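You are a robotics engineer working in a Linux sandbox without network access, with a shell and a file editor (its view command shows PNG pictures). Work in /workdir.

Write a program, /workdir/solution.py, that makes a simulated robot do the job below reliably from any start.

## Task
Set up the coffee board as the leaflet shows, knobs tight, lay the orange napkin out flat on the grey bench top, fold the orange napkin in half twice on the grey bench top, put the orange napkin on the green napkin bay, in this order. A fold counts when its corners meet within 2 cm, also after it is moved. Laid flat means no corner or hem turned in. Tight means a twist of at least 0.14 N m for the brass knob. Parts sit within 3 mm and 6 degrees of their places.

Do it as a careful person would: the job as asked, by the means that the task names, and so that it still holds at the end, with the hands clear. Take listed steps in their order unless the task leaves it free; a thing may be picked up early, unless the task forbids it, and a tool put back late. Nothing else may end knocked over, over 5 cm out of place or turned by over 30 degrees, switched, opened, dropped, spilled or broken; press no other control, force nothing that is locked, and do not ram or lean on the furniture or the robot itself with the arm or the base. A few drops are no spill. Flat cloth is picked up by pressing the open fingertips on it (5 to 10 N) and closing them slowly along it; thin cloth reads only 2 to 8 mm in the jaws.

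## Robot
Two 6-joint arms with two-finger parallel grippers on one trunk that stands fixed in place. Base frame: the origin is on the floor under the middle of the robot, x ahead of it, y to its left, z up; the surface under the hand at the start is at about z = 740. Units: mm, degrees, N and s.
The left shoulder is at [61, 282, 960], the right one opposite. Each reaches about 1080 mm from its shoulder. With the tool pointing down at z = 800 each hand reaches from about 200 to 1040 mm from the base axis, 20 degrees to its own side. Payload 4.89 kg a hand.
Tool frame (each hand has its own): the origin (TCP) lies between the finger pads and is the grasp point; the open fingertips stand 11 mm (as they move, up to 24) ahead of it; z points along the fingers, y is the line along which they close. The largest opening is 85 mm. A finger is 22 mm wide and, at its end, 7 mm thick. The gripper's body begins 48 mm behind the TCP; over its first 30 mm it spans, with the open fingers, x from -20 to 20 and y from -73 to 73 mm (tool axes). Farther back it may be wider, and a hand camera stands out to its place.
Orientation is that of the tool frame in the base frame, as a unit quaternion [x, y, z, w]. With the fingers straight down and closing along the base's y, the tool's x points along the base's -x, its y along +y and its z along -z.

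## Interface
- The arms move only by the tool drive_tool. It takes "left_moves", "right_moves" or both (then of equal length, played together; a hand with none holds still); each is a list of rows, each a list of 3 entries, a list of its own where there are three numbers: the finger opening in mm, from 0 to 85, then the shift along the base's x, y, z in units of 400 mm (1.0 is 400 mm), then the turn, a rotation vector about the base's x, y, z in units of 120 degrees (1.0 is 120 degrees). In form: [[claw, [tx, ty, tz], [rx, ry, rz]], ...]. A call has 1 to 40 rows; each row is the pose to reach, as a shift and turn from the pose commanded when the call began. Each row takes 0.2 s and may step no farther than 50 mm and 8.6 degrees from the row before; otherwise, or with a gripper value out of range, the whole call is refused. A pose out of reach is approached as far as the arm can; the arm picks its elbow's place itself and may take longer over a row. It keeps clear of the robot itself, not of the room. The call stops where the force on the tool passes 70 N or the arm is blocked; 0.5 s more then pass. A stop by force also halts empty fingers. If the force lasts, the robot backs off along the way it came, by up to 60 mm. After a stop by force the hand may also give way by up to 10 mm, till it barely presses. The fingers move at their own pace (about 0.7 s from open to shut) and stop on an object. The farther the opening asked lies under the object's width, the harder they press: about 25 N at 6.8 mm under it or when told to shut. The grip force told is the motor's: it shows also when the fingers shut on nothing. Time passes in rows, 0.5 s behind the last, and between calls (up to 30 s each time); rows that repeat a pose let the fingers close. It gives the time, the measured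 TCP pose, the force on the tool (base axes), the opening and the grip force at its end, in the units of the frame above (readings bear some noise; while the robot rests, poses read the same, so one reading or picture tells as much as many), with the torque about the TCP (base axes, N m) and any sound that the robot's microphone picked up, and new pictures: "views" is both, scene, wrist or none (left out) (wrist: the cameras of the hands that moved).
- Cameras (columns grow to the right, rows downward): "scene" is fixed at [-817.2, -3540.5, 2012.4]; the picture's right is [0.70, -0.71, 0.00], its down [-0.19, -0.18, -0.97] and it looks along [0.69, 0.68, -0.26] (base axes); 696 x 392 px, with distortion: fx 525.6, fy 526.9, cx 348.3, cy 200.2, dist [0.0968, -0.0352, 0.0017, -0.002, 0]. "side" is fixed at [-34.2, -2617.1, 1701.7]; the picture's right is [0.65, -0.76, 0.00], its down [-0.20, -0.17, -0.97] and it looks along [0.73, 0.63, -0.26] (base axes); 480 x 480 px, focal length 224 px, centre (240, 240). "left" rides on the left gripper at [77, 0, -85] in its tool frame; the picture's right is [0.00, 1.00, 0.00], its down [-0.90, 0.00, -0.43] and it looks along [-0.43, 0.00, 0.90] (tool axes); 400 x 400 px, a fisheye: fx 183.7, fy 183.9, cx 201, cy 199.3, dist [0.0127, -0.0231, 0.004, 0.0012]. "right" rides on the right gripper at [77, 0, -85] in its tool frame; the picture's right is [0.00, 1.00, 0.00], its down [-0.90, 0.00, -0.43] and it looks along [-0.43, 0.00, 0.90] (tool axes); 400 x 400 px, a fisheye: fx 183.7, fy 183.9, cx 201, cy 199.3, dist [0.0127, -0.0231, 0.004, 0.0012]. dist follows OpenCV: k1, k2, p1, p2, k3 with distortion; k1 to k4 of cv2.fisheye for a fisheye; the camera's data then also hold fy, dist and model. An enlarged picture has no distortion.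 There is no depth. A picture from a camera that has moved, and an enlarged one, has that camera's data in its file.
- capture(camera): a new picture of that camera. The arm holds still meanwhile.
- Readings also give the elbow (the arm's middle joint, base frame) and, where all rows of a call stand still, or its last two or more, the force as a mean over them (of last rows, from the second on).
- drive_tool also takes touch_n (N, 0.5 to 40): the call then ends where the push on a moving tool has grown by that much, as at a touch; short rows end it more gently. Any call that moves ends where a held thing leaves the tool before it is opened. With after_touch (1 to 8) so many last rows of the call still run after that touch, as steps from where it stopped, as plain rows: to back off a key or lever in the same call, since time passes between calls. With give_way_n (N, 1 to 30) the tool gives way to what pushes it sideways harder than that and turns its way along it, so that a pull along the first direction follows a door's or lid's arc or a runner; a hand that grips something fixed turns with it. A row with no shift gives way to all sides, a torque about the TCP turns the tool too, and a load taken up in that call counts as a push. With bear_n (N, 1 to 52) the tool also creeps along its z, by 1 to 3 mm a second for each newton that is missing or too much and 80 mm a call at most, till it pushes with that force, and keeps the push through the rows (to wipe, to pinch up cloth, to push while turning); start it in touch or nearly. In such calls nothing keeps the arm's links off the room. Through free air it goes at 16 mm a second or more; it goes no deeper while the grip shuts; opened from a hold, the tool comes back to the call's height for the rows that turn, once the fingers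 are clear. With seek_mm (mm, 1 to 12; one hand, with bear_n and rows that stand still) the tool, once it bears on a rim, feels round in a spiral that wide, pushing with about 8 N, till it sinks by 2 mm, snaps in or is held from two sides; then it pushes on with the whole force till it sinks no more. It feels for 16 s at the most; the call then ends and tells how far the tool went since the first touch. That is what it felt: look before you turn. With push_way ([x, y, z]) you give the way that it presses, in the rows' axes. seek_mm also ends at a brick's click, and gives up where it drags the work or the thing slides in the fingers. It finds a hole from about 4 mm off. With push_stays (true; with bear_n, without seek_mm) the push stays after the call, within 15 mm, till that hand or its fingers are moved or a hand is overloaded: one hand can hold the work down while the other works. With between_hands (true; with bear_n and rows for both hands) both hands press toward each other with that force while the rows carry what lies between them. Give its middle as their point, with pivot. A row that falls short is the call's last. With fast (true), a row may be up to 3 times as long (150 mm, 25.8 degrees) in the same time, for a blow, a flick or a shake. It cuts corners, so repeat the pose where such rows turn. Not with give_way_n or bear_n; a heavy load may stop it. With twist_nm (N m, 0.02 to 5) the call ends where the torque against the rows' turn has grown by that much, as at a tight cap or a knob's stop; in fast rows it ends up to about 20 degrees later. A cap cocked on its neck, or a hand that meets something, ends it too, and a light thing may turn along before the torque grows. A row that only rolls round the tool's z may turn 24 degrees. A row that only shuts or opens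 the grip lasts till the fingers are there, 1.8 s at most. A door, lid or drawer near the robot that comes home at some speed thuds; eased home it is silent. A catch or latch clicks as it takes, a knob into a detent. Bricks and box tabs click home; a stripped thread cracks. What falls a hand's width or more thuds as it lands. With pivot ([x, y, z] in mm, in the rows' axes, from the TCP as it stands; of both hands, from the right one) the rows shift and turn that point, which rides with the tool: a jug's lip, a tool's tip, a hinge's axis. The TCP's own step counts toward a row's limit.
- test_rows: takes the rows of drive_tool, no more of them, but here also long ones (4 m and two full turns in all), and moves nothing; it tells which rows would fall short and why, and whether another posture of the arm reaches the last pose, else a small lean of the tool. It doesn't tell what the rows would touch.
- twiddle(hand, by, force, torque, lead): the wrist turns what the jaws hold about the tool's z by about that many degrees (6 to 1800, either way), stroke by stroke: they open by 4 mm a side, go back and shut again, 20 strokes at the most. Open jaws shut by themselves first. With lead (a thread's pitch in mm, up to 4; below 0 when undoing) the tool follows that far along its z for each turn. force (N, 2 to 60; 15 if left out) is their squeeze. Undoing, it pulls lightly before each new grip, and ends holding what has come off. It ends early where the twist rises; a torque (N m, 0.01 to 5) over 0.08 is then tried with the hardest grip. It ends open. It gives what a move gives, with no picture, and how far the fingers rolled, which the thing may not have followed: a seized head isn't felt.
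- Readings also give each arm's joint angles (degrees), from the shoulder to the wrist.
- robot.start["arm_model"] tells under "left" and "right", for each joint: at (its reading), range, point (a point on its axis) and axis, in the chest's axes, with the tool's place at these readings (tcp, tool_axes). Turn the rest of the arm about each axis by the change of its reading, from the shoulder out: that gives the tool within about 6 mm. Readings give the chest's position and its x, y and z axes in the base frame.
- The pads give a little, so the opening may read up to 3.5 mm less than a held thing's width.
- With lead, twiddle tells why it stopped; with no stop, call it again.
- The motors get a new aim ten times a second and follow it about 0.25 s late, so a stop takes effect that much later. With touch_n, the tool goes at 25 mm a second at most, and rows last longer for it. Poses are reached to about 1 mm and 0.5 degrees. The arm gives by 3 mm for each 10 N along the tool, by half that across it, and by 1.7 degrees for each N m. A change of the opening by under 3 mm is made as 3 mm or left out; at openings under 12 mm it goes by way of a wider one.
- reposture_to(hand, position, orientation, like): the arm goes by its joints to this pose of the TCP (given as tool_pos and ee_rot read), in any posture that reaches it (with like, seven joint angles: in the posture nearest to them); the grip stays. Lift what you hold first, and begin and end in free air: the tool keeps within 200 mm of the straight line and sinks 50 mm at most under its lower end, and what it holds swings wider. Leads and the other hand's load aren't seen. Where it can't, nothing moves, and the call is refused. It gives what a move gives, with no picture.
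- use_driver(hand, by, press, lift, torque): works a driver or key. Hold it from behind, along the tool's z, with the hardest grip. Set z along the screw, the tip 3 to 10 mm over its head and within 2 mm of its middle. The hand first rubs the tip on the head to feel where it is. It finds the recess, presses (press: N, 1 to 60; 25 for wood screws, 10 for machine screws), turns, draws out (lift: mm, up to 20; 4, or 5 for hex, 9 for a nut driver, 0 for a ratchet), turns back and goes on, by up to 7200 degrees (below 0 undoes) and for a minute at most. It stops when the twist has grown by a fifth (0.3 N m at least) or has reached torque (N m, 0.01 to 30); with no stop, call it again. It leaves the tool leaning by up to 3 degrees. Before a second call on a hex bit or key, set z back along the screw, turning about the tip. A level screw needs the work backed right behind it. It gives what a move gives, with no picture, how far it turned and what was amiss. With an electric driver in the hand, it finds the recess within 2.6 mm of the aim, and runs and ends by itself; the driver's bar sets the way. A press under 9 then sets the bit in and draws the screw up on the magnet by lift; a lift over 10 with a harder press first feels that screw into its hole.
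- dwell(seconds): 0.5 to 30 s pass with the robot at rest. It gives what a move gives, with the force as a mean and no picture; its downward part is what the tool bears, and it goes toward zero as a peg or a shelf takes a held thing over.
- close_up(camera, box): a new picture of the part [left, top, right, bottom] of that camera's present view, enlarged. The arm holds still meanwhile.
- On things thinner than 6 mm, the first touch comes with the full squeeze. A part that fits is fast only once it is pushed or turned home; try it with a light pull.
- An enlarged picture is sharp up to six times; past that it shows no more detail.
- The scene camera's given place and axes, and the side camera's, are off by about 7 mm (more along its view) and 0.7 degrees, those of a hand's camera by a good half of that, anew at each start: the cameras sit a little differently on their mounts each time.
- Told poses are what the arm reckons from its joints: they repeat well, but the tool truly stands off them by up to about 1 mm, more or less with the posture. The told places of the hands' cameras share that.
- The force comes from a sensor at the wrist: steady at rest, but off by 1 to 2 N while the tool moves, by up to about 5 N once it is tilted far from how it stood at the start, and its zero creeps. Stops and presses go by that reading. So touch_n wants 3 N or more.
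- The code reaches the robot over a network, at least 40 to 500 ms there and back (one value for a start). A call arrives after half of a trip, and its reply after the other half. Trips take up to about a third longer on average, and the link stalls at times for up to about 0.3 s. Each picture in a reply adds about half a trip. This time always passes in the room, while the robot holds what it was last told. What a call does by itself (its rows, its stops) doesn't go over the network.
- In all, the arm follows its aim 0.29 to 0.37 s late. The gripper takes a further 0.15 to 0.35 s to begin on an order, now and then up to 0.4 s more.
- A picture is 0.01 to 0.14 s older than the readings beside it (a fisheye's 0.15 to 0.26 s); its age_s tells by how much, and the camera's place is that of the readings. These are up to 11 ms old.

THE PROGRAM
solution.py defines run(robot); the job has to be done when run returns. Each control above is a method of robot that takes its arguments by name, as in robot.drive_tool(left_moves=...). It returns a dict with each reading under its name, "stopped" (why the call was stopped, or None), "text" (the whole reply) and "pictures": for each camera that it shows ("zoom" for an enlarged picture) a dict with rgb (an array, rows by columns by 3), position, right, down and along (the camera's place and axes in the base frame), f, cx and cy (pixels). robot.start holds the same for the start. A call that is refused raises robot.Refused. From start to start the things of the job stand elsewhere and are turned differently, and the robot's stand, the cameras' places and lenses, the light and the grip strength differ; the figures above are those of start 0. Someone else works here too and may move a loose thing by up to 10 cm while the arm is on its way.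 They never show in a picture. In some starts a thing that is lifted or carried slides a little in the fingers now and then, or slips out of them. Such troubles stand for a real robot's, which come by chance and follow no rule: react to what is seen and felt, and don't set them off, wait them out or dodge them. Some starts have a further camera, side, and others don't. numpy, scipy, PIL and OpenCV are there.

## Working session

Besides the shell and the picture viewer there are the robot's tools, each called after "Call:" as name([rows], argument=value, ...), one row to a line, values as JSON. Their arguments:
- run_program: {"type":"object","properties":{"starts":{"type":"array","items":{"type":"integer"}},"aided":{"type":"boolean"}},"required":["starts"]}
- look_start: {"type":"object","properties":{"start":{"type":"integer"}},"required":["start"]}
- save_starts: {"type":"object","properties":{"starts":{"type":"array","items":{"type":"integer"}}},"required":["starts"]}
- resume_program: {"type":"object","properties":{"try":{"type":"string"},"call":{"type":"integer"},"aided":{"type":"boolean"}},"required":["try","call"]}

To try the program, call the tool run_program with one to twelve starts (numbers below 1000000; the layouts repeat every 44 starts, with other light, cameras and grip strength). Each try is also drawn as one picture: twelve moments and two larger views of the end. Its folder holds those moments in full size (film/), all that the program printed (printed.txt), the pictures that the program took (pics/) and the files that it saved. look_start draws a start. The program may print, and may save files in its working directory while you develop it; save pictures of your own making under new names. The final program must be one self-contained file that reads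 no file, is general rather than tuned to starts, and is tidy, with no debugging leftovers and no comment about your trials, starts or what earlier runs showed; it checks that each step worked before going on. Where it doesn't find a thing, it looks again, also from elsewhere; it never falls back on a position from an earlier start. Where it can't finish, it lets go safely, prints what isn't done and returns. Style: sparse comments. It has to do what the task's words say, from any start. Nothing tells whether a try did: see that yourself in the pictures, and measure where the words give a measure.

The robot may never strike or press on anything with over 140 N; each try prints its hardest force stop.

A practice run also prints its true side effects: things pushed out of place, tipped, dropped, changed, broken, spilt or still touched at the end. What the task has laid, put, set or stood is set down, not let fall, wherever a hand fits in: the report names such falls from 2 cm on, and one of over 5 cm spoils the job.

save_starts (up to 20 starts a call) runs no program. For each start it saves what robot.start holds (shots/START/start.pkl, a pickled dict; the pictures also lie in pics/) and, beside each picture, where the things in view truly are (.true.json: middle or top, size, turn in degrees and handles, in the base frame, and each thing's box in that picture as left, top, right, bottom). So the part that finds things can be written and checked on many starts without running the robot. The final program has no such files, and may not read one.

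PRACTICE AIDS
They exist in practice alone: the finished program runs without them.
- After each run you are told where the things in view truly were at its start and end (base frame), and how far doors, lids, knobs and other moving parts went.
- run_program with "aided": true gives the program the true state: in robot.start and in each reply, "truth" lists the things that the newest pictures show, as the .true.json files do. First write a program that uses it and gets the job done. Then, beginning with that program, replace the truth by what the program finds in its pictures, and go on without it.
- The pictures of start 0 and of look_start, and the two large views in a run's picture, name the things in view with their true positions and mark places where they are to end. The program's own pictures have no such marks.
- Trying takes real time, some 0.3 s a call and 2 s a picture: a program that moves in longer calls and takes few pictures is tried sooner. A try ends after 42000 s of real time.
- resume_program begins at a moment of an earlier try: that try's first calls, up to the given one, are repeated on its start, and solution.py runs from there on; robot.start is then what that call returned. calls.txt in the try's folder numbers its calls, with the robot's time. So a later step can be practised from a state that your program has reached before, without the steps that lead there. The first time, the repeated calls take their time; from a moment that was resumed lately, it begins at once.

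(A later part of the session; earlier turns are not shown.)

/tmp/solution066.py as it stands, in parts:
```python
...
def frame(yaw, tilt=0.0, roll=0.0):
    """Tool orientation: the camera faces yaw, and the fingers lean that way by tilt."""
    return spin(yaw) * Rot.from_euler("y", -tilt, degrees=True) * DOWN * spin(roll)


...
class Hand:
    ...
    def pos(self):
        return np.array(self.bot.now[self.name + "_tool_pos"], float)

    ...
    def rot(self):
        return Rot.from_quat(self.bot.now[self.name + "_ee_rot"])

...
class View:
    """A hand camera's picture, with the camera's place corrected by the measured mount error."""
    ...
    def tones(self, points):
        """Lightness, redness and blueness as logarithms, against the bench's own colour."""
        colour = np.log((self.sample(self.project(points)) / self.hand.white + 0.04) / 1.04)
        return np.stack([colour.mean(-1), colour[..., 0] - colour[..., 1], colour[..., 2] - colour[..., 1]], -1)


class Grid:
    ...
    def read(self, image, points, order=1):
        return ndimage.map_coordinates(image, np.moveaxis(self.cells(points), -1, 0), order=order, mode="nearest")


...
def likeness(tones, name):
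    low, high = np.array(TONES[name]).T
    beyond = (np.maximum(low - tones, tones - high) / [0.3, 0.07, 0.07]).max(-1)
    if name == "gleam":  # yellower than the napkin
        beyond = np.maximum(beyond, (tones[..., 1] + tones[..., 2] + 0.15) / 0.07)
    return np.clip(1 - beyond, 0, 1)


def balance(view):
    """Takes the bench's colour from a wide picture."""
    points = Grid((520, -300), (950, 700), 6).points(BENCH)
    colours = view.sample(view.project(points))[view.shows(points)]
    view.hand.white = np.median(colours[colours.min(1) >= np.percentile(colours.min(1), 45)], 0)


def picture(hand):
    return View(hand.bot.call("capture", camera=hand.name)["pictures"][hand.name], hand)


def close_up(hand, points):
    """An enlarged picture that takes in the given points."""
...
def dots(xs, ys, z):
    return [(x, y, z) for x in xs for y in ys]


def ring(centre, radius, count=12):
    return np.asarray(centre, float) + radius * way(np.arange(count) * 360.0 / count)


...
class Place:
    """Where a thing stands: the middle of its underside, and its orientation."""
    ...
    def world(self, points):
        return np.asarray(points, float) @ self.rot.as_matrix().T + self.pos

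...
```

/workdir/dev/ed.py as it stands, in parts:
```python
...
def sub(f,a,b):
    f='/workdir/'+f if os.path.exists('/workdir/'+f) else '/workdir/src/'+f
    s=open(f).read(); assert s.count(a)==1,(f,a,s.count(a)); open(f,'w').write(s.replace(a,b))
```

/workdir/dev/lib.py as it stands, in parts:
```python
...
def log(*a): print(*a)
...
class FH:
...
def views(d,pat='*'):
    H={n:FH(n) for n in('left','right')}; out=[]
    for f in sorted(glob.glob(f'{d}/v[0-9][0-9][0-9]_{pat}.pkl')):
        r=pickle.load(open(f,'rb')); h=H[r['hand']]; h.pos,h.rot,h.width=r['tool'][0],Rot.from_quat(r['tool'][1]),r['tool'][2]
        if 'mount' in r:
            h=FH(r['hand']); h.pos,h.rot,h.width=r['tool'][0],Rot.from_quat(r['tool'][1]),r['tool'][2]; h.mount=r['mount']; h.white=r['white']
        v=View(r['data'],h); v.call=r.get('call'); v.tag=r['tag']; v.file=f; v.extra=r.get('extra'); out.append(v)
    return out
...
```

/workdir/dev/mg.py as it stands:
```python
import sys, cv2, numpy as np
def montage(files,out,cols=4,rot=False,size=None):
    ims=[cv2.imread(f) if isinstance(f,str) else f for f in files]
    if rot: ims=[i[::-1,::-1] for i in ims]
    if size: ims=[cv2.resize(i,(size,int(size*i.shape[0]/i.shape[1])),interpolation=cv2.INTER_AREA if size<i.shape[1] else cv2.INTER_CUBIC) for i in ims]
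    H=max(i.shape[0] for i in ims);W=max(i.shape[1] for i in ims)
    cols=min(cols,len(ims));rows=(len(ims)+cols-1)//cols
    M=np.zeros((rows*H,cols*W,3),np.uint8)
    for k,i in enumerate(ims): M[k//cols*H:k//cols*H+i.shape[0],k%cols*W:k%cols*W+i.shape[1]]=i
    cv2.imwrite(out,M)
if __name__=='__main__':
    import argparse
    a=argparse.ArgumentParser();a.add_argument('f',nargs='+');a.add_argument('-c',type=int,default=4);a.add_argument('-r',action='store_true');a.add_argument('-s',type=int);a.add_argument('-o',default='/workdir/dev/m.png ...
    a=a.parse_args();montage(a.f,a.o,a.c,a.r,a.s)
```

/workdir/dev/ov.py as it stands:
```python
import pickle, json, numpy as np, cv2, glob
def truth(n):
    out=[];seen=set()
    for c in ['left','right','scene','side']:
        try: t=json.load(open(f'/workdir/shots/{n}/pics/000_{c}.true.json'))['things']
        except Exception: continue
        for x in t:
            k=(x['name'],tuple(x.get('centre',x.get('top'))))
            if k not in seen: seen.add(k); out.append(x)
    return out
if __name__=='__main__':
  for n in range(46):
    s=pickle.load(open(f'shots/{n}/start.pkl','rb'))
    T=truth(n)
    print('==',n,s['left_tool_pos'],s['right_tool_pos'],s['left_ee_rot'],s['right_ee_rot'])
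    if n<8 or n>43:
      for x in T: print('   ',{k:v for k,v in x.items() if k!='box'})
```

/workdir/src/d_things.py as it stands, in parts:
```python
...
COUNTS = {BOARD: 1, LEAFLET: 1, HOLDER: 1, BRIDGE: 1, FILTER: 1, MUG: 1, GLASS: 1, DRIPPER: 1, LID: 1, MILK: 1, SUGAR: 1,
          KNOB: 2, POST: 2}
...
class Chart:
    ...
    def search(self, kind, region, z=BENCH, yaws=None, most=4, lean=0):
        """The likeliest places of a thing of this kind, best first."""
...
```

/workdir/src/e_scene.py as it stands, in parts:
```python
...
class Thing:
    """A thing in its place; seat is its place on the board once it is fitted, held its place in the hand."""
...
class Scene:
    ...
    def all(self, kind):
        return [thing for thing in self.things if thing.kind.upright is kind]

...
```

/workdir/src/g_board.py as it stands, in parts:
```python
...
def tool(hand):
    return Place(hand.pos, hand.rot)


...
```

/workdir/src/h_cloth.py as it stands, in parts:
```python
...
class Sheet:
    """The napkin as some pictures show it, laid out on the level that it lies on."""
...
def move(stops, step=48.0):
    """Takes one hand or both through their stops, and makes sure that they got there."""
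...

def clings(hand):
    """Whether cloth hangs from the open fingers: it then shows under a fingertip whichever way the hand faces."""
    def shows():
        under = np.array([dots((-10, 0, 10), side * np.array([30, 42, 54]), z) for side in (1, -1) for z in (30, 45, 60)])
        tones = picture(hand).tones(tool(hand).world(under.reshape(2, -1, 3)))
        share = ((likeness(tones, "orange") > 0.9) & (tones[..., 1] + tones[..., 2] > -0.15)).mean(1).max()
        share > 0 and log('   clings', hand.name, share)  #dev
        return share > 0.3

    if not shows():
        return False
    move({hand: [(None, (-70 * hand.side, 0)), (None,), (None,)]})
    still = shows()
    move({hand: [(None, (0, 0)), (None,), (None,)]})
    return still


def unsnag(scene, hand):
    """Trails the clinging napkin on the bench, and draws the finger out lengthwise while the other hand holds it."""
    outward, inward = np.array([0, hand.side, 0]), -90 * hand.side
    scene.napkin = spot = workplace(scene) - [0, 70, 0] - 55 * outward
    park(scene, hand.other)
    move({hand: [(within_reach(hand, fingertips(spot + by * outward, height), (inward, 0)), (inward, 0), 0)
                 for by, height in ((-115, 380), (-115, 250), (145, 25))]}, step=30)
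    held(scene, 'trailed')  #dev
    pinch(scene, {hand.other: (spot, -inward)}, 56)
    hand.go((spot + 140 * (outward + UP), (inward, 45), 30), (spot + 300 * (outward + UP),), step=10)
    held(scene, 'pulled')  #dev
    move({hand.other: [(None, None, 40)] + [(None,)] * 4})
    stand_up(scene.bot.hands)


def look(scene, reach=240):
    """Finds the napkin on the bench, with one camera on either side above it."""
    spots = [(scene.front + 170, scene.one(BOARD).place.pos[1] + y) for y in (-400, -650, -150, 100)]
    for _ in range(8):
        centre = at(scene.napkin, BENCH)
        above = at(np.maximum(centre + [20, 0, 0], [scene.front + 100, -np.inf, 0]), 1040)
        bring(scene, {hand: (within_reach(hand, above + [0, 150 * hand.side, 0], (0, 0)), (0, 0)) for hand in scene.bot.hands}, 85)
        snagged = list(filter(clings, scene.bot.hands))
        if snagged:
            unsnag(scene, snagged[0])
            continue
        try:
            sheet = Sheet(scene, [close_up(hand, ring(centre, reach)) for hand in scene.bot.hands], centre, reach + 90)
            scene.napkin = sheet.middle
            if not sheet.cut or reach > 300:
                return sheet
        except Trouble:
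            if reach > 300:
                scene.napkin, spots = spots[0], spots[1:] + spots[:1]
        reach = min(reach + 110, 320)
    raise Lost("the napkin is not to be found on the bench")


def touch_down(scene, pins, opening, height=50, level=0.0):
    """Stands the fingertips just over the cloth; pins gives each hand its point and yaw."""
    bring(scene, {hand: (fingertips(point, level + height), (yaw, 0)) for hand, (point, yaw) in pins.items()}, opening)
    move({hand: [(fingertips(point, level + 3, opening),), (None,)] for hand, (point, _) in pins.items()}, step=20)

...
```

View /workdir/dev/m.png

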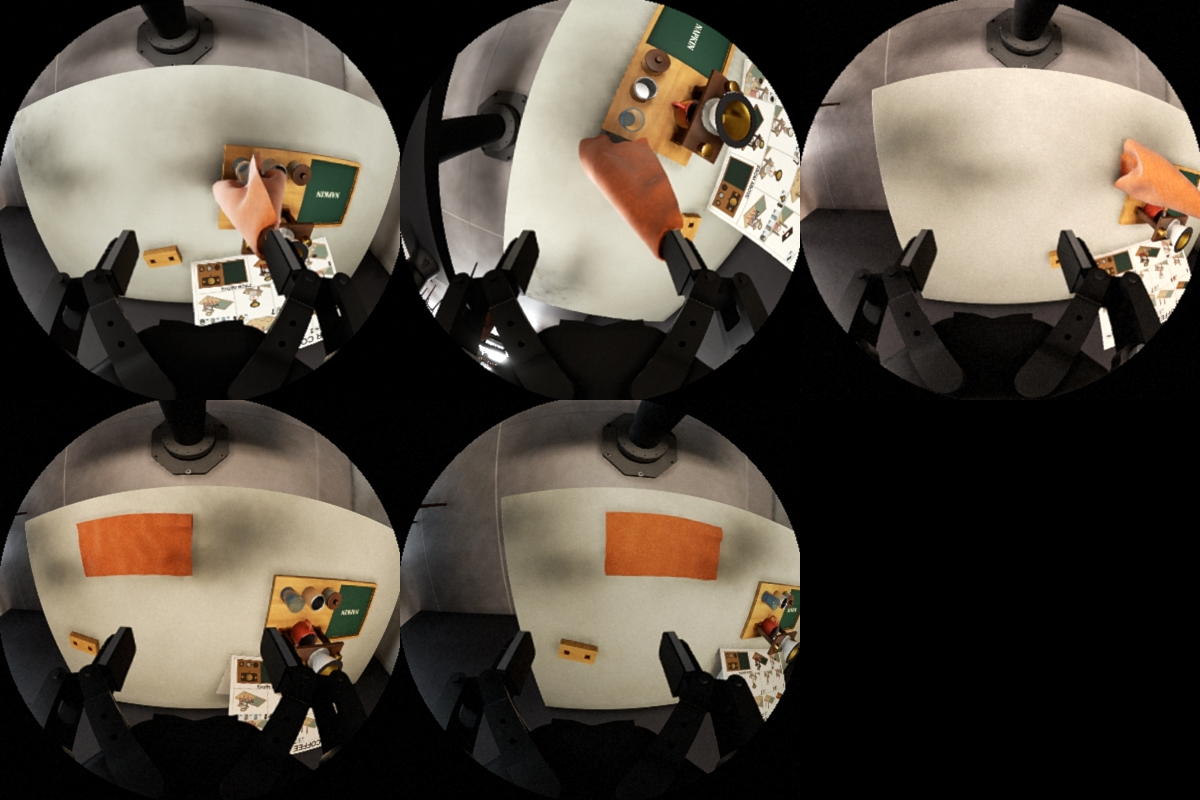

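```bash
cd /workdir && cat dev/lib.py | head -40; cat > dev/t37.py <<'EOF'
exec(open('dev/lib.py').read())
import glob,json
from PIL import Image
class H: mount=np.zeros(6); width=85; white=None
def load(f,white=None):
    d=json.load(open(f[:-4]+'.json')); d['rgb']=np.array(Image.open(f).convert('RGB'))
    cam=np.column_stack([d[k] for k in ('right','down','along')]); ct=np.array([[0,1,0],[-.903,0,-.43],[-.43,0,.903]]).T
    h=H(); h.rot=Rot.from_matrix(cam@ct.T); h.pos=np.array(d['position'])-h.rot.apply([77,0,-85]); v=View(d,h)
    if white is None: balance(v)
    else: h.white=white
    return v
under = np.array([dots((-10, 0, 10), side * np.array([30, 42, 54]), z) for side in (1, -1) for z in (30, 45, 60)]).reshape(2,-1,3)
def T(v): return v.tones(tool(v.hand).world(under))
np.set_printoptions(precision=2,suppress=True,linewidth=200)
for f in ['068_start119/pics/642_left','068_start119/pics/644_left','071_start119/pics/655_left']:
    t=T(load('runs/'+f+'.png')); o=(likeness(t,'orange')>.9)&(t[...,1]+t[...,2]>-.15); print(f,o.mean(1)); 
    if o.any(): print(np.percentile(t[o],(10,50,90),axis=0).T)
    print(o[0].reshape(3,3,3).astype(int).tolist())
al=[]
for s in (113,119,120,127,129):
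    fs=sorted(glob.glob(f'runs/074_start{s}/pics/*_left.png'),key=lambda f:int(f.split('/')[-1].split('_')[0])); w=load(fs[0]).hand.white; a=[]
    for f in fs:
        v=load(f,w)
        if abs(v.hand.pos[2]-1040)<2 and v.hand.rot.apply([1,0,0])[0]<-.99:
            t=T(v); o=(likeness(t,'orange')>.9)&(t[...,1]+t[...,2]>-.15); a.append(t[0][o[0]])
    print(s,len(a),np.percentile(np.concatenate(a),(10,50,90),axis=0).T.tolist().__repr__()[:0],np.percentile(np.concatenate(a),(10,50,90),axis=0).T.ravel())
EOF
python3 dev/t37.py
```

```text
import sys,glob,pickle,json,os
exec(''.join(open(f).read() for f in sorted(glob.glob('/workdir/src/*.py'))))
def trace(*a): pass
def keep(*a): pass
def versus(*a): return ''
def log(*a): print(*a)
np.set_printoptions(precision=2,suppress=True,linewidth=200)
class FH:
    def __init__(s,name): s.name=name; s.white=None; s.mount=np.zeros(6); s.side=1 if name=='left' else -1
def views(d,pat='*'):
    H={n:FH(n) for n in('left','right')}; out=[]
    for f in sorted(glob.glob(f'{d}/v[0-9][0-9][0-9]_{pat}.pkl')):
        r=pickle.load(open(f,'rb')); h=H[r['hand']]; h.pos,h.rot,h.width=r['tool'][0],Rot.from_quat(r['tool'][1]),r['tool'][2]
        if 'mount' in r:
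            h=FH(r['hand']); h.pos,h.rot,h.width=r['tool'][0],Rot.from_quat(r['tool'][1]),r['tool'][2]; h.mount=r['mount']; h.white=r['white']
        v=View(r['data'],h); v.call=r.get('call'); v.tag=r['tag']; v.file=f; v.extra=r.get('extra'); out.append(v)
    return out
def bgr(v,s=1):
    im=np.clip(v.rgb,0,255).astype(np.uint8)[:,:,::-1].copy()
    return cv2.resize(im,None,fx=s,fy=s,interpolation=cv2.INTER_CUBIC) if s!=1 else im
sys.path.insert(0,'/workdir/dev')
from mg import montage
def show(ims,cols=4,out='/workdir/dev/m.png',rot=False,size=None): montage(ims,out,cols,rot,size)
def draw(v,items,s=2,text=None):
    im=bgr(v,s)
    for model,place in items:
        pairs=place.world(outline(model,place,v)); 
        if not len(pairs): continue
        px=v.project(pairs[:,0]); _,_,w,near=match(v,pairs,0.6)
        for p,ok in zip(px,(w>.3)&near):
            cv2.circle(im,tuple(np.round(((p+.5)*s-.5)*8).astype(int)),int(9+2*s),(0,255,0) if ok else (255,0,255),-1,cv2.LINE_AA,3)
    if text: cv2.putText(im,text,(3,18),0,.55,(255,255,255),3); cv2.putText(im,text,(3,18),0,.55,(0,0,0),1)
    return im
def measure(build,g0,items,slack,reaches=(1.5,1,.7,.5,.5),mount=False,gs=2.0):
    """joint fit of shape parameters; items: list of [place, views]"""
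    keys=list(g0); g=np.array([g0[k] for k in keys],float); free=np.flatnonzero(slack)
    for reach in reaches:
        hands=list({id(v.hand):v.hand for _,vs in items for v in vs}.values()) if mount else []
        n=len(g)+len(items)*len(free)+6*len(hands)
        H=np.zeros((n,n)); b=np.zeros(n); rows=[]
068_start119/pics/642_left [0.41 0.  ]
[[-0.57 -0.21 -0.19]
 [ 0.32  0.33  0.59]
 [-0.54 -0.25 -0.21]]
[[[0, 0, 0], [0, 1, 1], [0, 1, 1]], [[0, 0, 1], [0, 0, 1], [0, 1, 1]], [[0, 0, 1], [0, 0, 1], [0, 0, 1]]]
068_start119/pics/644_left [0.93 0.  ]
[[-1.11 -0.99 -0.86]
 [ 0.63  0.68  0.74]
 [-0.55 -0.47 -0.4 ]]
[[[0, 1, 0], [1, 1, 1], [1, 1, 1]], [[1, 1, 1], [1, 1, 1], [1, 1, 1]], [[1, 1, 1], [1, 1, 1], [1, 1, 1]]]
071_start119/pics/655_left [0. 0.]
[[[0, 0, 0], [0, 0, 0], [0, 0, 0]], [[0, 0, 0], [0, 0, 0], [0, 0, 0]], [[0, 0, 0], [0, 0, 0], [0, 0, 0]]]
113 70  [-1.88 -1.09 -0.52  0.32  0.45  0.97 -0.65 -0.39 -0.22]
119 29  [-2.19 -1.18 -0.68  0.38  0.59  1.04 -0.72 -0.48 -0.27]
120 50  [-2.17 -0.94 -0.49  0.35  0.69  1.08 -0.75 -0.52 -0.31]
127 17  [-2.27 -1.46 -1.    0.41  0.83  1.16 -0.87 -0.61 -0.36]
129 60  [-2.17 -1.19 -0.5   0.34  0.62  1.06 -0.72 -0.53 -0.25]
```

```bash
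cd /workdir && ls runs/074_start127 | sed 's/[0-9]\+//g' | sort | uniq -c | sort -rn | head -8; cat dev/naph.py | head -60
```

```text
     26 v_board.pkl
     16 v_sheet_look.pkl
     12 v_cal.pkl
     10 v_held_lid.pkl
      8 s_look.png
      7 v_knob.pkl
      6 v_sheet_folds.pkl
      6 v_post_holder.pkl
# ---- napkin dev helpers
_S=[0]
def _nap(scene):
    t=true(scene.bot,'orange napkin')
    return (np.array(t[0]['own_corners'],float),t[0]) if t else (None,None)
def _fmt(A): return str(np.round(A).astype(int).tolist()).replace(' ','')
def sketch(scene,sheet,tag,marks=()):
    C,t=_nap(scene); v=sheet.views[-1]; r=max(110,sheet.size.max()/2+50) if tag!='far' else 200; g=Grid.around(sheet.place.pos,r,r/150)
    im=v.sample(v.project(g.points(sheet.level)))[:301,:301][::-1,::-1,::-1].astype(np.uint8).copy()
    px=lambda p:tuple(int(x) for x in 300-g.cells(p)[::-1])
    for p in sheet.outline[::3]: cv2.circle(im,px(p),0,(0,255,255),-1)
    for k,a in zip(*sheet.tips()): cv2.putText(im,str(int(a)),px(sheet.outline[k]),0,.4,(0,0,0))
    for p in marks: cv2.circle(im,px(p),5,(0,255,0),2)
    txt=f'{tag} sh {sheet.share:.2f} size {_fmt(sheet.size)} yaw {sheet.place.yaw:.0f} at {_fmt(sheet.place.pos[:2])} sq {_fmt(sheet.squareness())}'
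    if C is not None:
        for i,p in enumerate(C):
            q=px(v.lift(v.project(p),sheet.level)); cv2.circle(im,q,2,(255,0,0),-1); cv2.putText(im,f'{i}:{int(p[2]-740)}',(q[0]-8,q[1]+13),0,.4,(255,0,0))
        txt+=f" | open {t['lies_open']} "+_state(C,t)
    _S[0]+=1
    if tag not in('round','far'): log(f's{_S[0]} t{int(scene.bot.now["time"])} c{_N[0]}',txt)
    cv2.putText(im,f"{_S[0]} {tag} {t['lies_open'] if t else round(sheet.share,2)}",(2,16),0,.55,(0,0,0),2); cv2.imwrite(f's{_S[0]:02d}_{tag.split()[0]}.png',im)
    if tag not in('round','lined'):
        for w in sheet.views: keep('sheet_'+tag.split()[0],w,C)
def _state(C,t):
    d=norm(C[:,None]-C)
    if d.max()<70: return f'SPREAD {d.max():.0f} xy {norm((C[:,None]-C)[...,:2]).max():.0f} '+_fmt(C-at(C.mean(0),740))+_fmt(C.mean(0)[:2])+f" top {t['top_z']-740:.0f}"
    s=norm(C-np.roll(C,-1,0))
    for k in (0,1):
        if max(s[k],s[k+2])<70: return 'PAIRS '+' '.join(_fmt((lambda a,b:a-b if a[2]>b[2] else b-a)(C[i],C[(i+1)%4]))+f'={s[i]:.0f}' for i in sorted((k,k+2),key=lambda i:-C[i,1]))+f" top {t['top_z']-740:.0f}"
    return f'sides {_fmt(s)} diag {d[0,2]:.0f} {d[1,3]:.0f} z {_fmt(C[:,2]-740)}'
def held(scene,tag):
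    C,t=_nap(scene)
    if C is None: return
    hs=[h for h in scene.bot.hands if h.claw==0 and h.width>.7]
    rel=[_fmt(frame(*h.turn[:2]).inv().apply(C[norm(C-h.pos).argmin()]-h.pos)-tip(0)*UP)+f'#{norm(C-h.pos).argmin()}' for h in hs]
    log('  ',tag,f'c{_N[0]}',*rel,[h.width for h in hs],_state(C,t))
def judge(scene,tag,corners):
    C,t=_nap(scene)
    if C is not None: log('  ',tag,'x',_fmt(corners[:,0]-scene.front-4),'true-est',*[_fmt(C[norm(C-c)<max(25,norm(C-c).min()+.1)]-c) for c in corners])
class Capped(Exception): pass
_CAP=[1e9]; _trace0=trace
def trace(bot,name,args,reply):
    _trace0(bot,name,args,reply)
    if bot.now['time']>_CAP[0]: log('CAPPED'); raise Capped()
def board_done(sc):
    b=sc.bot; log('BOARD DONE',b.now['time'],f'c{_N[0]}'); _CAP[0]=b.now['time']+_NAPCAP
    log('STATE',repr(dict(things=[(t.kind.name,t.place.pos.round(2).tolist(),round(float(t.place.yaw),2)) for t in sc.things],fronts=[float(sc.front)],hands=[(h.mount.round(3).tolist(),h.white.tolist()) for h in b.hands])))
_NAPCAP=2000
def gaped(view,bearing,g):
    t=true(view.hand.bot,'orange napkin'); C=np.array(t[0]['own_corners'],float) if t else None
    keep('corner_out',view,C); log('   GAPE',bearing,round(float(g),1),_state(C,t[0]) if t else '')
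```

```bash
cd /workdir && cat > dev/t38.py <<'EOF'
exec(open('dev/lib.py').read())
from PIL import Image
def scene_from(d):
    st=eval([l for l in open(d+'/log.txt') if l.startswith('STATE')][0][6:]); K={k.name:k for k in COUNTS}
    sc=Scene(None); sc.things=[Thing(K[n],Place(p,y)) for n,p,y in st['things']]; sc.fronts=st['fronts']; return sc,st
def iou(sh): return np.all(sh.masks,0).sum()/np.any(sh.masks,0).sum()
if __name__=='__main__':
  for s in (113,119,120,126,129,132):
    d=f'runs/074_start{s}'; sc,st=scene_from(d); V=views(d,'sheet_look'); r=[]
    for a,b in zip(V[::2],V[1::2]):
        c=(a.hand.pos+b.hand.pos)/2
        r.append(iou(Sheet(sc,[a,b],c)))
    print(s,np.sort(r)[:6])
  sc,st=scene_from('runs/074_start119')
  def load(f,k):
    d=json.load(open(f[:-4]+'.json')); d['rgb']=np.array(Image.open(f).convert('RGB'))
    h=FH('left'); h.width=85; h.rot=frame(0); h.pos=np.array(d['position'])-h.rot.apply([77,0,-85]); h.mount,h.white=map(np.array,st['hands'][k]); return View(d,h)
  for n in (643,646,649,652,664,667,670):
    a,b=load(f'runs/066_start119/pics/{n}_zoom.png',0),load(f'runs/066_start119/pics/{n+1}_zoom.png',1)
    try: sh=Sheet(sc,[a,b],(a.hand.pos+b.hand.pos)/2); print(n,sh.share,iou(sh),sh.cut)
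    except Trouble as e: print(n,e)
EOF
python3 dev/t38.py
```

```text
113 [0.88 0.89 0.9  0.93 0.94 0.94]
119 [0.9  0.9  0.91 0.96 0.97 0.98]
120 [0.82 0.92 0.94 0.94 0.94 0.95]
126 [0.88 0.91 0.92 0.94 0.95 0.95]
129 [0.84 0.94 0.94 0.95 0.96 0.96]
132 [0.79 0.84 0.85 0.87 0.88 0.9 ]
643 the napkin is not where it was
646 the napkin is not where it was
649 the napkin is not where it was
652 the napkin is not where it was
664 the napkin is not where it was
667 the napkin is not where it was
670 the napkin is not where it was
```

```bash
cd /workdir && cat > /tmp/e1.py <<'EOF'
exec(open('dev/ed.py').read())
s=open('src/h_cloth.py').read()
a=s.index('def clings'); b=s.index('def unsnag')
s=s[:a]+'''def clings(hand):
    """Whether cloth hangs from the open fingers: it then shows under the same fingertip whichever way the hand faces."""
    under = np.array([dots((-10, 0, 10), side * np.array([30, 42, 54]), z) for side in (1, -1) for z in (30, 45, 60)])
    shares = []
    for yaw in (140, 70, 0):
        move({hand: [(None, (yaw * hand.side, 0)), (None,), (None,)]})
        tones = picture(hand).tones(tool(hand).world(under.reshape(2, -1, 3)))
        shares.append(((likeness(tones, "orange") > 0.9) & (tones[..., 1] + tones[..., 2] > -0.15)).mean(1))
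    log('   clings', hand.name, np.array(shares).T.ravel())  #dev
    return np.min(shares, 0).max() > 0.2


'''+s[b:]
open('src/h_cloth.py','w').write(s)
sub('src/h_cloth.py','''        snagged = list(filter(clings, scene.bot.hands))
        if snagged:
            unsnag(scene, snagged[0])
            continue
        try:
            sheet = Sheet(scene, [close_up(hand, ring(centre, reach)) for hand in scene.bot.hands], centre, reach + 90)
            scene.napkin = sheet.middle
            if not sheet.cut or reach > 300:
                return sheet
        except Trouble:
            if reach > 300:
                scene.napkin, spots = spots[0], spots[1:] + spots[:1]
''','''        try:
            sheet = Sheet(scene, [close_up(hand, ring(centre, reach)) for hand in scene.bot.hands], centre, reach + 90)
        except Trouble:
            sheet = None
        lying = sheet and np.all(sheet.masks, 0).sum() > 0.7 * np.any(sheet.masks, 0).sum()
        snagged = [hand for hand in scene.bot.hands if not lying and clings(hand)]
        if snagged:
            unsnag(scene, snagged[0])
        elif sheet:
            scene.napkin = sheet.middle
            if not sheet.cut or reach > 300:
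                return sheet
        elif reach > 300:
            scene.napkin, spots = spots[0], spots[1:] + spots[:1]
''')
EOF
python3 /tmp/e1.py; for s in 119 113 121 128 132; do echo == $s; awk '/^FLAT/{f=1} f' runs/074_start$s/log.txt | grep -v clings | grep -E "folds|scooped|placed|  out|free|pressed|GAPE|lined" | sed -E 's/ size.*\| open [0-9.]+//' | cut -c1-150 | head -21; done
```

```text
== 119
s17 t1621 c636 folds 0 sh 0.99 sides [270,273,274,274] diag 386 385 z [2,1,3,1]
s18 t1641 c646 lined sh 0.97 sides [271,260,272,275] diag 385 378 z [2,1,3,1]
   scooped c655 [1,22,-14]#1 [0,2,-33]#0 [1.5, 1.5] sides [258,244,273,273] diag 381 359 z [22,10,3,1]
   placed c660 [3,-22,-14]#1 [0,-2,-32]#0 [1.5, 1.5] PAIRS [-27,-10,20]=35 [-5,13,35]=38 top 36
   out c662 [0,-2,-32]#0 [1.5] PAIRS [-23,-5,12]=26 [-5,13,35]=38 top 36
   out c664 [] PAIRS [-23,-5,13]=27 [1,6,3]=7 top 16
   free c666 [] PAIRS [-23,-5,13]=27 [1,6,3]=7 top 16
s20 t1699 c671 folds 1 sh 0.50 PAIRS [-23,-5,13]=27 [1,6,3]=7 top 16
s21 t1720 c681 lined sh 0.50 PAIRS [-6,1,0]=6 [3,-25,12]=28 top 15
   scooped c690 [0,6,-29]#2 [-53,17,66]#1 [2.0, 2.4] PAIRS [-6,1,0]=6 [-3,19,13]=23 top 20
   placed c695 [0,-5,-28]#2 [-51,-16,66]#1 [2.0, 2.0] SPREAD 33 xy 21 [[2,3,3],[-8,-11,19],[-2,6,34],[7,3,2]][598,-2] top 34
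   out c697 [-36,-21,73]#1 [2.0] SPREAD 25 xy 24 [[0,3,2],[-5,-15,3],[0,8,12],[5,3,2]][600,-2] top 33
   out c699 [] SPREAD 26 xy 25 [[0,3,2],[-6,-15,3],[0,9,12],[6,3,2]][600,-2] top 17
   free c701 [] SPREAD 26 xy 25 [[0,3,2],[-6,-15,3],[0,9,12],[6,3,2]][600,-2] top 17
s23 t1779 c706 folds 2 sh 0.25 SPREAD 26 xy 25 [[0,3,2],[-6,-15,3],[0,9,12],[6,3,2]][600,-2] top 17
   pressed c711 [] SPREAD 27 xy 27 [[1,4,2],[-8,-16,3],[0,10,3],[6,4,1]][599,-2] top 14
   pressed c715 [] SPREAD 28 xy 28 [[2,4,2],[-8,-16,3],[0,10,2],[6,4,1]][598,-2] top 14
   GAPE 45 9.2 SPREAD 28 xy 28 [[2,4,2],[-8,-16,3],[0,10,2],[6,4,1]][598,-2] top 14
s24 t1824 c729 lined sh 0.26 SPREAD 28 xy 28 [[-3,2,2],[16,-10,3],[-10,0,3],[-3,7,1]][459,66] top 13
   scooped c739 [0,9,-31]#0 [3.2] SPREAD 31 xy 29 [[-3,2,23],[15,-10,14],[-10,4,26],[-3,4,24]][413,65] top 30
   placed c742 [3,8,-30]#0 [2.7] SPREAD 31 xy 23 [[-2,1,38],[12,-8,22],[-8,3,43],[-2,3,38]][660,541] top 43
== 113
s22 t2427 c1072 folds 0 sh 0.97 sides [267,266,269,266] diag 374 381 z [10,1,1,1]
s23 t2447 c1082 lined sh 0.98 sides [258,260,269,267] diag 374 371 z [11,1,1,1]
   scooped c1091 [1,1,-27]#2 [0,-16,-25]#1 [1.6, 1.6] sides [254,254,271,262] diag 369 367 z [10,16,18,1]
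   placed c1096 [0,-2,-27]#2 [4,17,-24]#1 [1.6, 1.6] PAIRS [-6,-7,32]=33 [-13,1,19]=23 top 33
   out c1098 [4,17,-24]#1 [1.6] PAIRS [1,-3,5]=6 [-13,1,19]=23 top 31
   out c1100 [] PAIRS [1,-3,5]=6 [-8,0,7]=11 top 16
   free c1102 [] PAIRS [1,-3,5]=6 [-8,0,7]=11 top 16
s25 t2501 c1107 folds 1 sh 0.50 PAIRS [1,-3,5]=6 [-8,0,7]=11 top 16
s26 t2521 c1117 lined sh 0.50 PAIRS [3,1,5]=6 [-1,-7,7]=10 top 16
   scooped c1126 [1,2,-28]#3 [-69,28,68]#3 [2.4, 2.4] PAIRS [5,3,3]=7 [-3,-7,6]=10 top 21
   placed c1131 [0,-1,-28]#3 [-46,-22,73]#1 [2.0, 2.0] SPREAD 31 xy 17 [[4,0,4],[2,-7,10],[-7,7,32],[2,1,33]][593,-4] top 34
   out c1133 [-41,-21,77]#1 [2.0] SPREAD 18 xy 18 [[-4,0,1],[-6,-9,5],[5,5,4],[5,4,11]][601,-4] top 35
   out c1135 [] SPREAD 17 xy 17 [[-4,0,1],[-6,-9,5],[5,4,3],[4,4,10]][601,-3] top 16
   free c1137 [] SPREAD 17 xy 17 [[-4,0,1],[-6,-9,5],[5,4,3],[4,4,10]][601,-3] top 16
s28 t2576 c1142 folds 2 sh 0.26 SPREAD 17 xy 17 [[-4,0,1],[-6,-9,5],[5,4,3],[4,4,10]][601,-3] top 16
   pressed c1147 [] SPREAD 18 xy 18 [[-4,0,1],[-6,-9,4],[5,5,4],[4,5,9]][601,-3] top 16
   pressed c1151 [] SPREAD 18 xy 18 [[-4,0,1],[-6,-9,4],[6,5,3],[4,5,9]][600,-3] top 16
   GAPE 45 5.2 SPREAD 18 xy 18 [[-4,0,1],[-6,-9,4],[6,5,3],[4,5,9]][600,-3] top 16
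s29 t2618 c1165 lined sh 0.26 SPREAD 17 xy 17 [[0,-3,1],[9,-6,4],[-4,5,3],[-5,3,9]][457,64] top 15
   scooped c1174 [1,5,-23]#0 [3.6] SPREAD 19 xy 17 [[-1,-3,16],[9,-5,14],[-4,5,24],[-5,4,24]][410,61] top 24
   placed c1177 [3,4,-24]#0 [3.2] SPREAD 19 xy 13 [[-2,-4,35],[7,-4,29],[-3,4,42],[-3,4,43]][662,538] top 43
== 121
s13 t1384 c537 folds 0 sh 0.87 sides [276,200,272,273] diag 362 359 z [2,4,1,1]
s14 t1405 c547 lined sh 0.93 sides [271,240,273,270] diag 375 370 z [2,3,1,1]
s15 t1425 c557 lined sh 0.93 sides [273,240,273,271] diag 376 371 z [2,3,1,1]
s16 t1497 c586 folds 0 sh 1.00 sides [276,269,272,273] diag 388 383 z [2,3,1,1]
   scooped c595 [-1,8,-31]#3 [22,-16,-6]#2 [1.8, 1.8] sides [275,256,261,263] diag 370 374 z [2,3,-13,21]
   placed c600 [3,-10,-31]#3 [28,6,-19]#1 [1.8, 1.0] PAIRS [-13,-1,31]=34 [-31,8,19]=37 top 34
   out c602 [28,6,-17]#1 [1.0] PAIRS [8,-6,5]=11 [-31,7,19]=37 top 27
   out c604 [] PAIRS [8,-6,6]=12 [9,5,10]=14 top 15
   free c606 [] PAIRS [8,-6,6]=12 [9,5,10]=14 top 15
s18 t1556 c611 folds 1 sh 0.49 PAIRS [8,-6,6]=12 [9,5,10]=14 top 15
s19 t1625 c636 lined sh 0.50 PAIRS [0,2,6]=6 [-7,16,8]=19 top 14
s20 t1645 c646 lined sh 0.50 PAIRS [-1,3,6]=7 [-8,16,8]=20 top 14
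s21 t1664 c656 lined sh 0.50 PAIRS [-1,3,6]=7 [-8,15,8]=19 top 14
   scooped c665 [0,11,-28]#0 [-74,21,72]#0 [2.1, 2.1] PAIRS [1,4,4]=6 [-9,15,8]=19 top 24
   placed c670 [3,-7,-28]#0 [-35,-38,73]#1 [2.1, 2.1] SPREAD 43 xy 30 [[-4,2,33],[12,-14,3],[2,4,9],[-9,8,33]][599,-133] top 33
   out c672 [-36,-38,76]#1 [2.1] SPREAD 23 xy 23 [[-3,4,6],[7,-15,2],[-3,6,3],[0,4,3]][604,-132] top 33
   out c674 [] SPREAD 24 xy 24 [[-3,4,5],[7,-15,2],[-4,6,3],[0,4,3]][604,-132] top 20
   free c676 [] SPREAD 24 xy 24 [[-3,4,5],[7,-15,2],[-4,6,3],[0,4,3]][604,-132] top 20
s23 t1723 c681 folds 2 sh 0.25 SPREAD 24 xy 24 [[-3,4,5],[7,-15,2],[-4,6,3],[0,4,3]][604,-132] top 20
   pressed c686 [] SPREAD 25 xy 25 [[-3,4,4],[7,-15,2],[-4,7,2],[0,4,2]][604,-132] top 20
   pressed c690 [] SPREAD 25 xy 25 [[-4,4,4],[7,-15,2],[-4,7,2],[0,4,3]][604,-132] top 20
== 128
s17 t1777 c728 folds 0 sh 0.89 sides [277,275,210,275] diag 367 364 z [2,2,1,1]
s18 t1798 c738 lined sh 0.90 sides [277,275,213,276] diag 370 365 z [2,2,1,1]
   scooped c747 [0,-13,-32]#0 [10,-19,-24]#3 [1.5, 1.5] sides [276,269,264,269] diag 381 381 z [22,2,1,8]
   placed c752 [-3,10,-33]#0 [-7,22,-20]#3 [1.5, 1.5] PAIRS [-7,-7,37]=38 [-8,13,33]=36 top 39
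   out c754 [-7,23,-20]#3 [1.5] PAIRS [-12,7,0]=14 [-8,13,33]=36 top 34
   out c756 [] PAIRS [-12,7,0]=14 [13,5,13]=19 top 17
   free c758 [] PAIRS [-12,7,0]=14 [13,5,13]=19 top 17
s20 t1856 c763 folds 1 sh 0.49 PAIRS [-12,7,0]=14 [13,5,13]=19 top 17
s21 t1876 c773 lined sh 0.49 PAIRS [-9,-12,0]=15 [-3,14,12]=19 top 17
   scooped c782 [0,11,-32]#0 [-54,28,64]#1 [2.2, 8.9] PAIRS [11,24,15]=30 [-4,13,13]=19 top 22
   placed c787 [4,-12,-32]#0 [-45,-50,51]#1 [1.9, 2.2] SPREAD 40 xy 32 [[-9,14,33],[5,-14,23],[2,-6,1],[3,6,8]][592,-4] top 33
   out c789 [-33,-51,65]#1 [2.2] SPREAD 25 xy 25 [[-1,13,3],[1,-12,6],[-2,-8,1],[1,6,3]][596,-2] top 32
   out c791 [] SPREAD 24 xy 24 [[0,13,3],[0,-11,6],[-2,-8,1],[2,6,3]][596,-2] top 27
   free c793 [] SPREAD 24 xy 24 [[0,13,3],[0,-11,6],[-2,-8,1],[2,6,3]][596,-2] top 27
s23 t1934 c798 folds 2 sh 0.26 SPREAD 24 xy 24 [[0,13,3],[0,-11,6],[-2,-8,1],[2,6,3]][596,-2] top 27
   pressed c803 [] SPREAD 24 xy 24 [[0,13,2],[0,-11,5],[-2,-8,1],[2,6,2]][596,-2] top 27
   pressed c807 [] SPREAD 24 xy 24 [[-1,13,2],[0,-11,5],[-1,-8,1],[1,6,2]][596,-2] top 27
   GAPE 45 27.2 SPREAD 24 xy 24 [[-1,13,2],[0,-11,5],[-1,-8,1],[1,6,2]][596,-2] top 27
s41 t2594 c1076 folds 0 sh 1.00 sides [268,266,273,270] diag 384 378 z [3,1,4,1]
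s42 t2614 c1086 lined sh 1.00 sides [269,266,272,268] diag 383 377 z [3,1,3,1]
   scooped c1095 [-1,4,-28]#0 [0,-9,-32]#1 [1.5, 1.5] sides [262,262,270,266] diag 376 373 z [19,21,6,1]
== 132
s38 t2425 c960 folds 0 sh 0.97 sides [272,272,265,263] diag 378 380 z [1,1,1,12]
s39 t2448 c970 lined sh 0.98 sides [270,273,265,266] diag 379 381 z [1,1,1,12]
   scooped c979 [0,8,-31]#0 [0,-9,-30]#3 [1.6, 1.6] sides [258,271,258,261] diag 368 373 z [21,1,1,20]
   placed c984 [4,-10,-30]#0 [2,7,-31]#3 [1.6, 1.6] PAIRS [-12,-1,32]=34 [-4,6,32]=33 top 33
   out c986 [2,7,-31]#3 [1.6] PAIRS [-3,1,4]=5 [-4,6,32]=33 top 33
   out c988 [] PAIRS [-3,1,4]=5 [2,0,0]=2 top 24
   free c990 [] PAIRS [-3,1,4]=5 [2,0,0]=2 top 24
s41 t2511 c995 folds 1 sh 0.49 PAIRS [-3,1,4]=5 [2,0,0]=2 top 24
s42 t2533 c1005 lined sh 0.49 PAIRS [-3,-4,5]=7 [-1,2,0]=2 top 24
   scooped c1014 [0,3,-31]#0 [-62,14,67]#1 [2.4, 2.4] PAIRS [-1,2,0]=2 [-11,9,10]=17 top 24
   placed c1019 [2,-5,-31]#0 [-58,-16,67]#1 [2.0, 2.0] SPREAD 36 xy 17 [[-2,7,34],[-10,-2,24],[7,-3,1],[6,-1,1]][650,-115] top 36
   out c1021 [-36,-32,78]#2 [2.0] SPREAD 19 xy 18 [[6,6,6],[-11,0,12],[2,-4,1],[3,0,1]][655,-114] top 37
   out c1023 [] SPREAD 20 xy 19 [[6,5,5],[-12,0,12],[2,-4,1],[3,-1,1]][655,-114] top 25
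   free c1025 [] SPREAD 20 xy 19 [[6,5,5],[-12,0,12],[2,-4,1],[3,-1,1]][655,-114] top 25
s44 t2596 c1030 folds 2 sh 0.26 SPREAD 20 xy 19 [[6,5,5],[-12,0,12],[2,-4,1],[3,-1,1]][655,-114] top 25
   pressed c1035 [] SPREAD 19 xy 18 [[6,6,5],[-11,0,11],[2,-4,1],[3,0,1]][655,-114] top 25
   pressed c1039 [] SPREAD 19 xy 18 [[6,6,4],[-11,0,11],[2,-4,1],[3,0,1]][655,-114] top 25
   GAPE 45 19.1 SPREAD 19 xy 18 [[6,6,4],[-11,0,11],[2,-4,1],[3,0,1]][655,-114] top 25
```

```bash
cd /workdir && cat > dev/fs.py <<'EOF'
import sys,re,glob
# fold statistics: flat state, pairs after fold 1, spread after fold 2, in bay
for d in sys.argv[1:]:
    t=open(d+'/log.txt').read()
    for part in t.split('\nFLAT')[1:]:
        o=[]
        f0=re.findall(r'(?:folds 0|lined) .*sides (\S+) diag (\d+) (\d+) z (\S+)',part)
        if f0: o.append(f'{f0[-1][0]} z{max(eval(f0[-1][3]))}')
        m=re.search(r'folds 1 .* size (\S+).*PAIRS (\S+) (\S+)',part)
        if m: o.append(f'F1 {m[1]} {m[2]:>16} {m[3]:>16}')
        m=re.search(r'folds 2 .* size (\S+).*SPREAD (\d+)',part)
        if m: o.append(f'F2 {m[1]} {m[2]:>2}')
        o+=[f'G{a}/{b}' for a,b in re.findall(r'GAPE \S+ (\S+) (?:SPREAD |PAIRS \S+=)(\d+)',part)]
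        m=re.findall(r' bay .*(?:SPREAD |PAIRS \S+=)(\d+)',part)
        if m: o.append('BAY '+m[-1])
        print(d[5:].replace('start',''),*o)
EOF
python3 dev/fs.py runs/062_* runs/064_* runs/074_*
```

```text
062_26 [270,271,275,271] z7 F1 [138,277]      [-3,-1,3]=4   [-12,-3,10]=16 F2 [141,144] 21 BAY 14
062_42 [268,273,274,272] z2 F1 [138,277]    [-4,-4,18]=19       [-2,2,1]=3 F2 [138,144]  9 BAY 6
062_73 [270,265,270,276] z10 F1 [138,278]       [0,-7,2]=7      [-7,-3,4]=9 F2 [141,149] 26 BAY 25
062_75 [274,268,264,278] z9 F1 [140,277]        [1,2,1]=2      [-6,-4,1]=7 F2 [139,146] 18 BAY 24
062_78 [269,267,272,275] z4 F1 [139,276]       [-3,5,6]=8    [-18,-2,4]=19 F2 [136,144] 28 BAY 38
062_78 [233,183,232,191] z17
062_78 [273,269,267,272] z11 F1 [138,277]   [-7,-11,17]=21        [2,3,1]=4
062_80 [275,271,271,275] z3 F1 [139,278]      [-1,-1,5]=5      [-2,-4,0]=4 F2 [140,146] 19 BAY 20
062_81 [271,265,275,276] z14 F1 [137,274]       [-1,2,0]=2        [0,3,7]=8 F2 [138,142] 16 BAY 18
062_84 [274,275,276,274] z2 F1 [139,278]       [1,-1,1]=2     [-6,-3,8]=10 F2 [138,141]  8 BAY 11
062_85 [267,273,272,274] z13 F1 [137,275]      [-4,-4,3]=6      [-4,-4,1]=6 F2 [143,141] 14 BAY 13
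062_87 [277,272,271,276] z2 F1 [138,277]      [-1,-5,7]=9      [-4,-1,7]=8 F2 [139,141] 16 BAY 21
062_87 [267,260,274,276] z18 F1 [139,276]     [0,-13,1]=13      [-5,-1,3]=6
064_100 [273,270,273,278] z4 F1 [138,276]        [2,1,4]=5       [-3,0,0]=3 F2 [138,142] 11 BAY 11
064_102 [272,272,274,272] z9 F1 [138,278]       [4,-3,1]=5       [-1,1,0]=1 F2 [138,140] 14 BAY 16
064_103 [275,260,273,276] z1 F1 [137,278]   [-4,-12,10]=16       [2,-3,0]=4 F2 [137,141] 15 BAY 15
064_105 [276,269,272,276] z3 F1 [136,277]       [1,-3,1]=3       [0,-1,1]=1 F2 [140,140]  3 BAY 7
064_106 [275,273,266,276] z13 F1 [138,276]        [0,4,5]=6      [-5,-4,0]=6 F2 [138,138] 11 BAY 13
064_95 [271,270,269,275] z3 F1 [139,278]       [-8,5,1]=9     [-5,1,19]=20 F2 [138,138]  9 BAY 8
064_96 [275,272,275,273] z3 F1 [136,277]       [-8,0,0]=8       [8,-1,1]=8 F2 [139,140] 14 BAY 10
064_97 [268,274,274,273] z4 F1 [138,276]       [5,-6,0]=8      [-1,-3,1]=3 F2 [140,137]  9 BAY 6
064_98 [267,272,273,276] z11 F1 [138,276]      [-6,9,0]=11        [2,2,0]=3 F2 [138,137]  6 BAY 10
064_99 [269,267,269,271] z10 F1 [138,275]      [4,-4,8]=10       [7,-4,0]=8 F2 [140,138] 16 BAY 20
074_113 [258,260,269,267] z11 F1 [139,275]       [1,-3,5]=6      [-8,0,7]=11 F2 [140,138] 17 G5.2/18 G10.1/16 BAY 16
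074_119 [271,260,272,275] z3 F1 [139,277]   [-23,-5,13]=27        [1,6,3]=7 F2 [136,141] 26 G9.2/28 G7.3/33 BAY 33
074_121 [276,269,272,273] z3 F1 [137,275]      [8,-6,6]=12      [9,5,10]=14 F2 [138,141] 24 G24.2/25
074_121 [269,274,272,275] z8 F1 [139,278]        [3,0,1]=3      [-1,-3,1]=3 F2 [138,140]  7 G7.2/7 G11.0/9 BAY 9
074_123 [275,269,266,277] z1 F1 [135,276]      [-4,-3,6]=8     [-4,2,12]=13 F2 [139,142] 11 G9.0/9 G9.1/9 BAY 9
074_125 [271,270,274,276] z2 F1 [138,275]       [-1,5,0]=5       [4,-4,6]=8 F2 [135,138]  8 G4.4/8 G6.6/5 BAY 5
074_126 [276,274,271,268] z6 F1 [138,277]       [2,-2,1]=3        [3,3,0]=4 F2 [136,142]  7 G0.9/7 G40.0/62 BAY 3
074_127 [270,263,271,273] z7 F1 [138,273]        [0,2,5]=5       [4,-2,1]=5 F2 [139,140]  8 G6.4/8 G6.6/6 BAY 6
074_128 [277,275,213,276] z2 F1 [139,275]     [-12,7,0]=14     [13,5,13]=19 F2 [138,144] 24 G27.2/24
074_128 [269,266,272,268] z3 F1 [139,278]       [7,-6,1]=9      [-1,-4,3]=5 F2 [140,138] 11 G13.0/10 G12.6/12 BAY 12
074_131 [277,272,273,275] z1 F1 [138,278]       [5,-4,6]=9        [1,0,6]=6 F2 [140,139] 10 G9.7/10 G15.5/14 BAY 14
074_132 [270,273,265,266] z12 F1 [138,275]       [-3,1,4]=5        [2,0,0]=2 F2 [139,142] 20 G19.1/19
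```

```bash
cd /workdir && awk '/GAPE 45/{f=1} f' runs/074_start126/log.txt | sed -E 's/ size.*\| open [0-9.]+//' | cut -c1-170 | head -32; grep -n "pressed" runs/0[5-7]*/log.txt | wc -l;  grep "pressed" runs/0[5-7]*/log.txt | grep -E "PAIRS|sides" | cut -c1-200
```

```text
   GAPE 45 0.9 SPREAD 7 xy 7 [[-1,1,3],[1,-4,1],[-1,-1,1],[0,3,2]][608,-99] top 16
 recheck [3. 0. 0.] [-0.42  0.7   0.  ] 0.05 0.62
   clings left 0.11
s22 t1996 c799 lined sh 0.26 SPREAD 7 xy 7 [[-1,0,3],[4,2,1],[1,-1,1],[-3,0,2]][455,-24] top 16
   edge x [-24,110,113,-24] true-est [[2,1,-7],[7,3,-7],[4,1,-8],[1,1,-9]] [[-127,4,-14]] [[-130,136,-14]] [[2,133,-10]]
  scoop [(3.2, array([-0.9, -4.1,  9.1]))]
   scooped c808 [0,7,-33]#2 [3.2] SPREAD 8 xy 7 [[-2,0,26],[4,0,23],[1,-1,24],[-3,0,26]][407,-26] top 26
   hanging c809 [4,2,-35]#3 [2.9] SPREAD 6 xy 4 [[0,0,269],[1,2,265],[0,0,266],[-1,-2,270]][520,-132] top 270
   placed c811 [1,4,-36]#3 [2.9] SPREAD 6 xy 4 [[-1,0,43],[2,0,38],[1,0,40],[-2,0,43]][653,450] top 43
   free c814 [] SPREAD 3 xy 3 [[0,-1,11],[1,1,9],[0,0,9],[-2,0,9]][642,461] top 24
s23 t2054 c816 bay sh 0.26 SPREAD 3 xy 3 [[0,-1,11],[1,1,9],[0,0,9],[-2,0,9]][642,461] top 24
  bay [ 3.33  3.98 -8.  ] False
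   pressed c820 [] SPREAD 4 xy 4 [[1,-2,11],[1,2,9],[0,0,9],[-2,0,10]][639,460] top 24
   pressed c824 [] SPREAD 43 xy 15 [[9,-5,50],[-2,2,9],[-3,1,9],[-5,1,10]][639,464] top 64
   GAPE 135 40.0 PAIRS [21,47,35]=62 [-15,-3,0]=15 top 61
   clings left 0.41
   clings left 0.59
   trailed c836 [-13,1,6]#0 [1.4] sides [180,103,50,163] diag 212 80 z [20,1,2,1]
  pinch 56 0.0 [('right', 3.2, np.float64(-0.2))]
   pulled c841 [17,-17,21]#2 [2.2] sides [245,169,176,229] diag 386 42 z [277,66,2,77]
   clings left 0.41
   clings left 0.56
   trailed c851 [-14,0,4]#0 [1.4] sides [162,48,106,199] diag 183 67 z [22,1,5,15]
  pinch 56 0.0 [('right', 4.0, np.float64(-0.5))]
   pulled c856 [56,-1,3]#2 [1.4] sides [243,215,225,228] diag 408 45 z [281,62,18,76]
   clings left 0.74
   clings left 0.78
   trailed c866 [-17,0,2]#0 [1.4] sides [134,83,126,219] diag 209 107 z [23,10,0,12]
  pinch 56 0.0 [('right', 8.3, np.float64(-0.3))]
   pulled c871 [-19,-5,13]#3 [2.2] sides [123,136,99,63] diag 151 76 z [1,1,5,0]
s24 t2231 c878 look sh 0.28 sides [123,134,117,46] diag 157 87 z [1,1,4,1]
  hem [(3.9, [630, -89], [503, -249]), (4.7, [630, -89], [529, -279])]
106
runs/053_start11/log.txt:   pressed t 1165 [[468,138,1],[727,123,9],[694,-136,12],[444,-129,9]] sides 260 261 250 268 open 0.93 top 14
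runs/053_start11/log.txt:   pressed t 1188 [[464,151,0],[721,121,4],[703,-142,12],[446,-122,5]] sides 259 264 258 274 open 0.95 top 14
runs/053_start11/log.txt:   pressed t 1211 [[466,149,1],[721,125,3],[703,-145,11],[446,-123,5]] sides 256 271 258 273 open 0.96 top 13
runs/053_start11/log.txt:   pressed t 1223 [[466,149,0],[722,120,4],[702,-141,12],[445,-123,1]] sides 258 262 258 273 open 0.95 top 14
runs/053_start11/log.txt:   pressed t 1246 [[467,147,1],[728,125,2],[702,-141,11],[439,-126,1]] sides 262 267 264 274 open 0.98 top 14
runs/053_start11/log.txt:   pressed t 1259 [[466,155,0],[724,122,4],[707,-143,12],[445,-119,3]] sides 260 266 263 275 open 0.97 top 14
```

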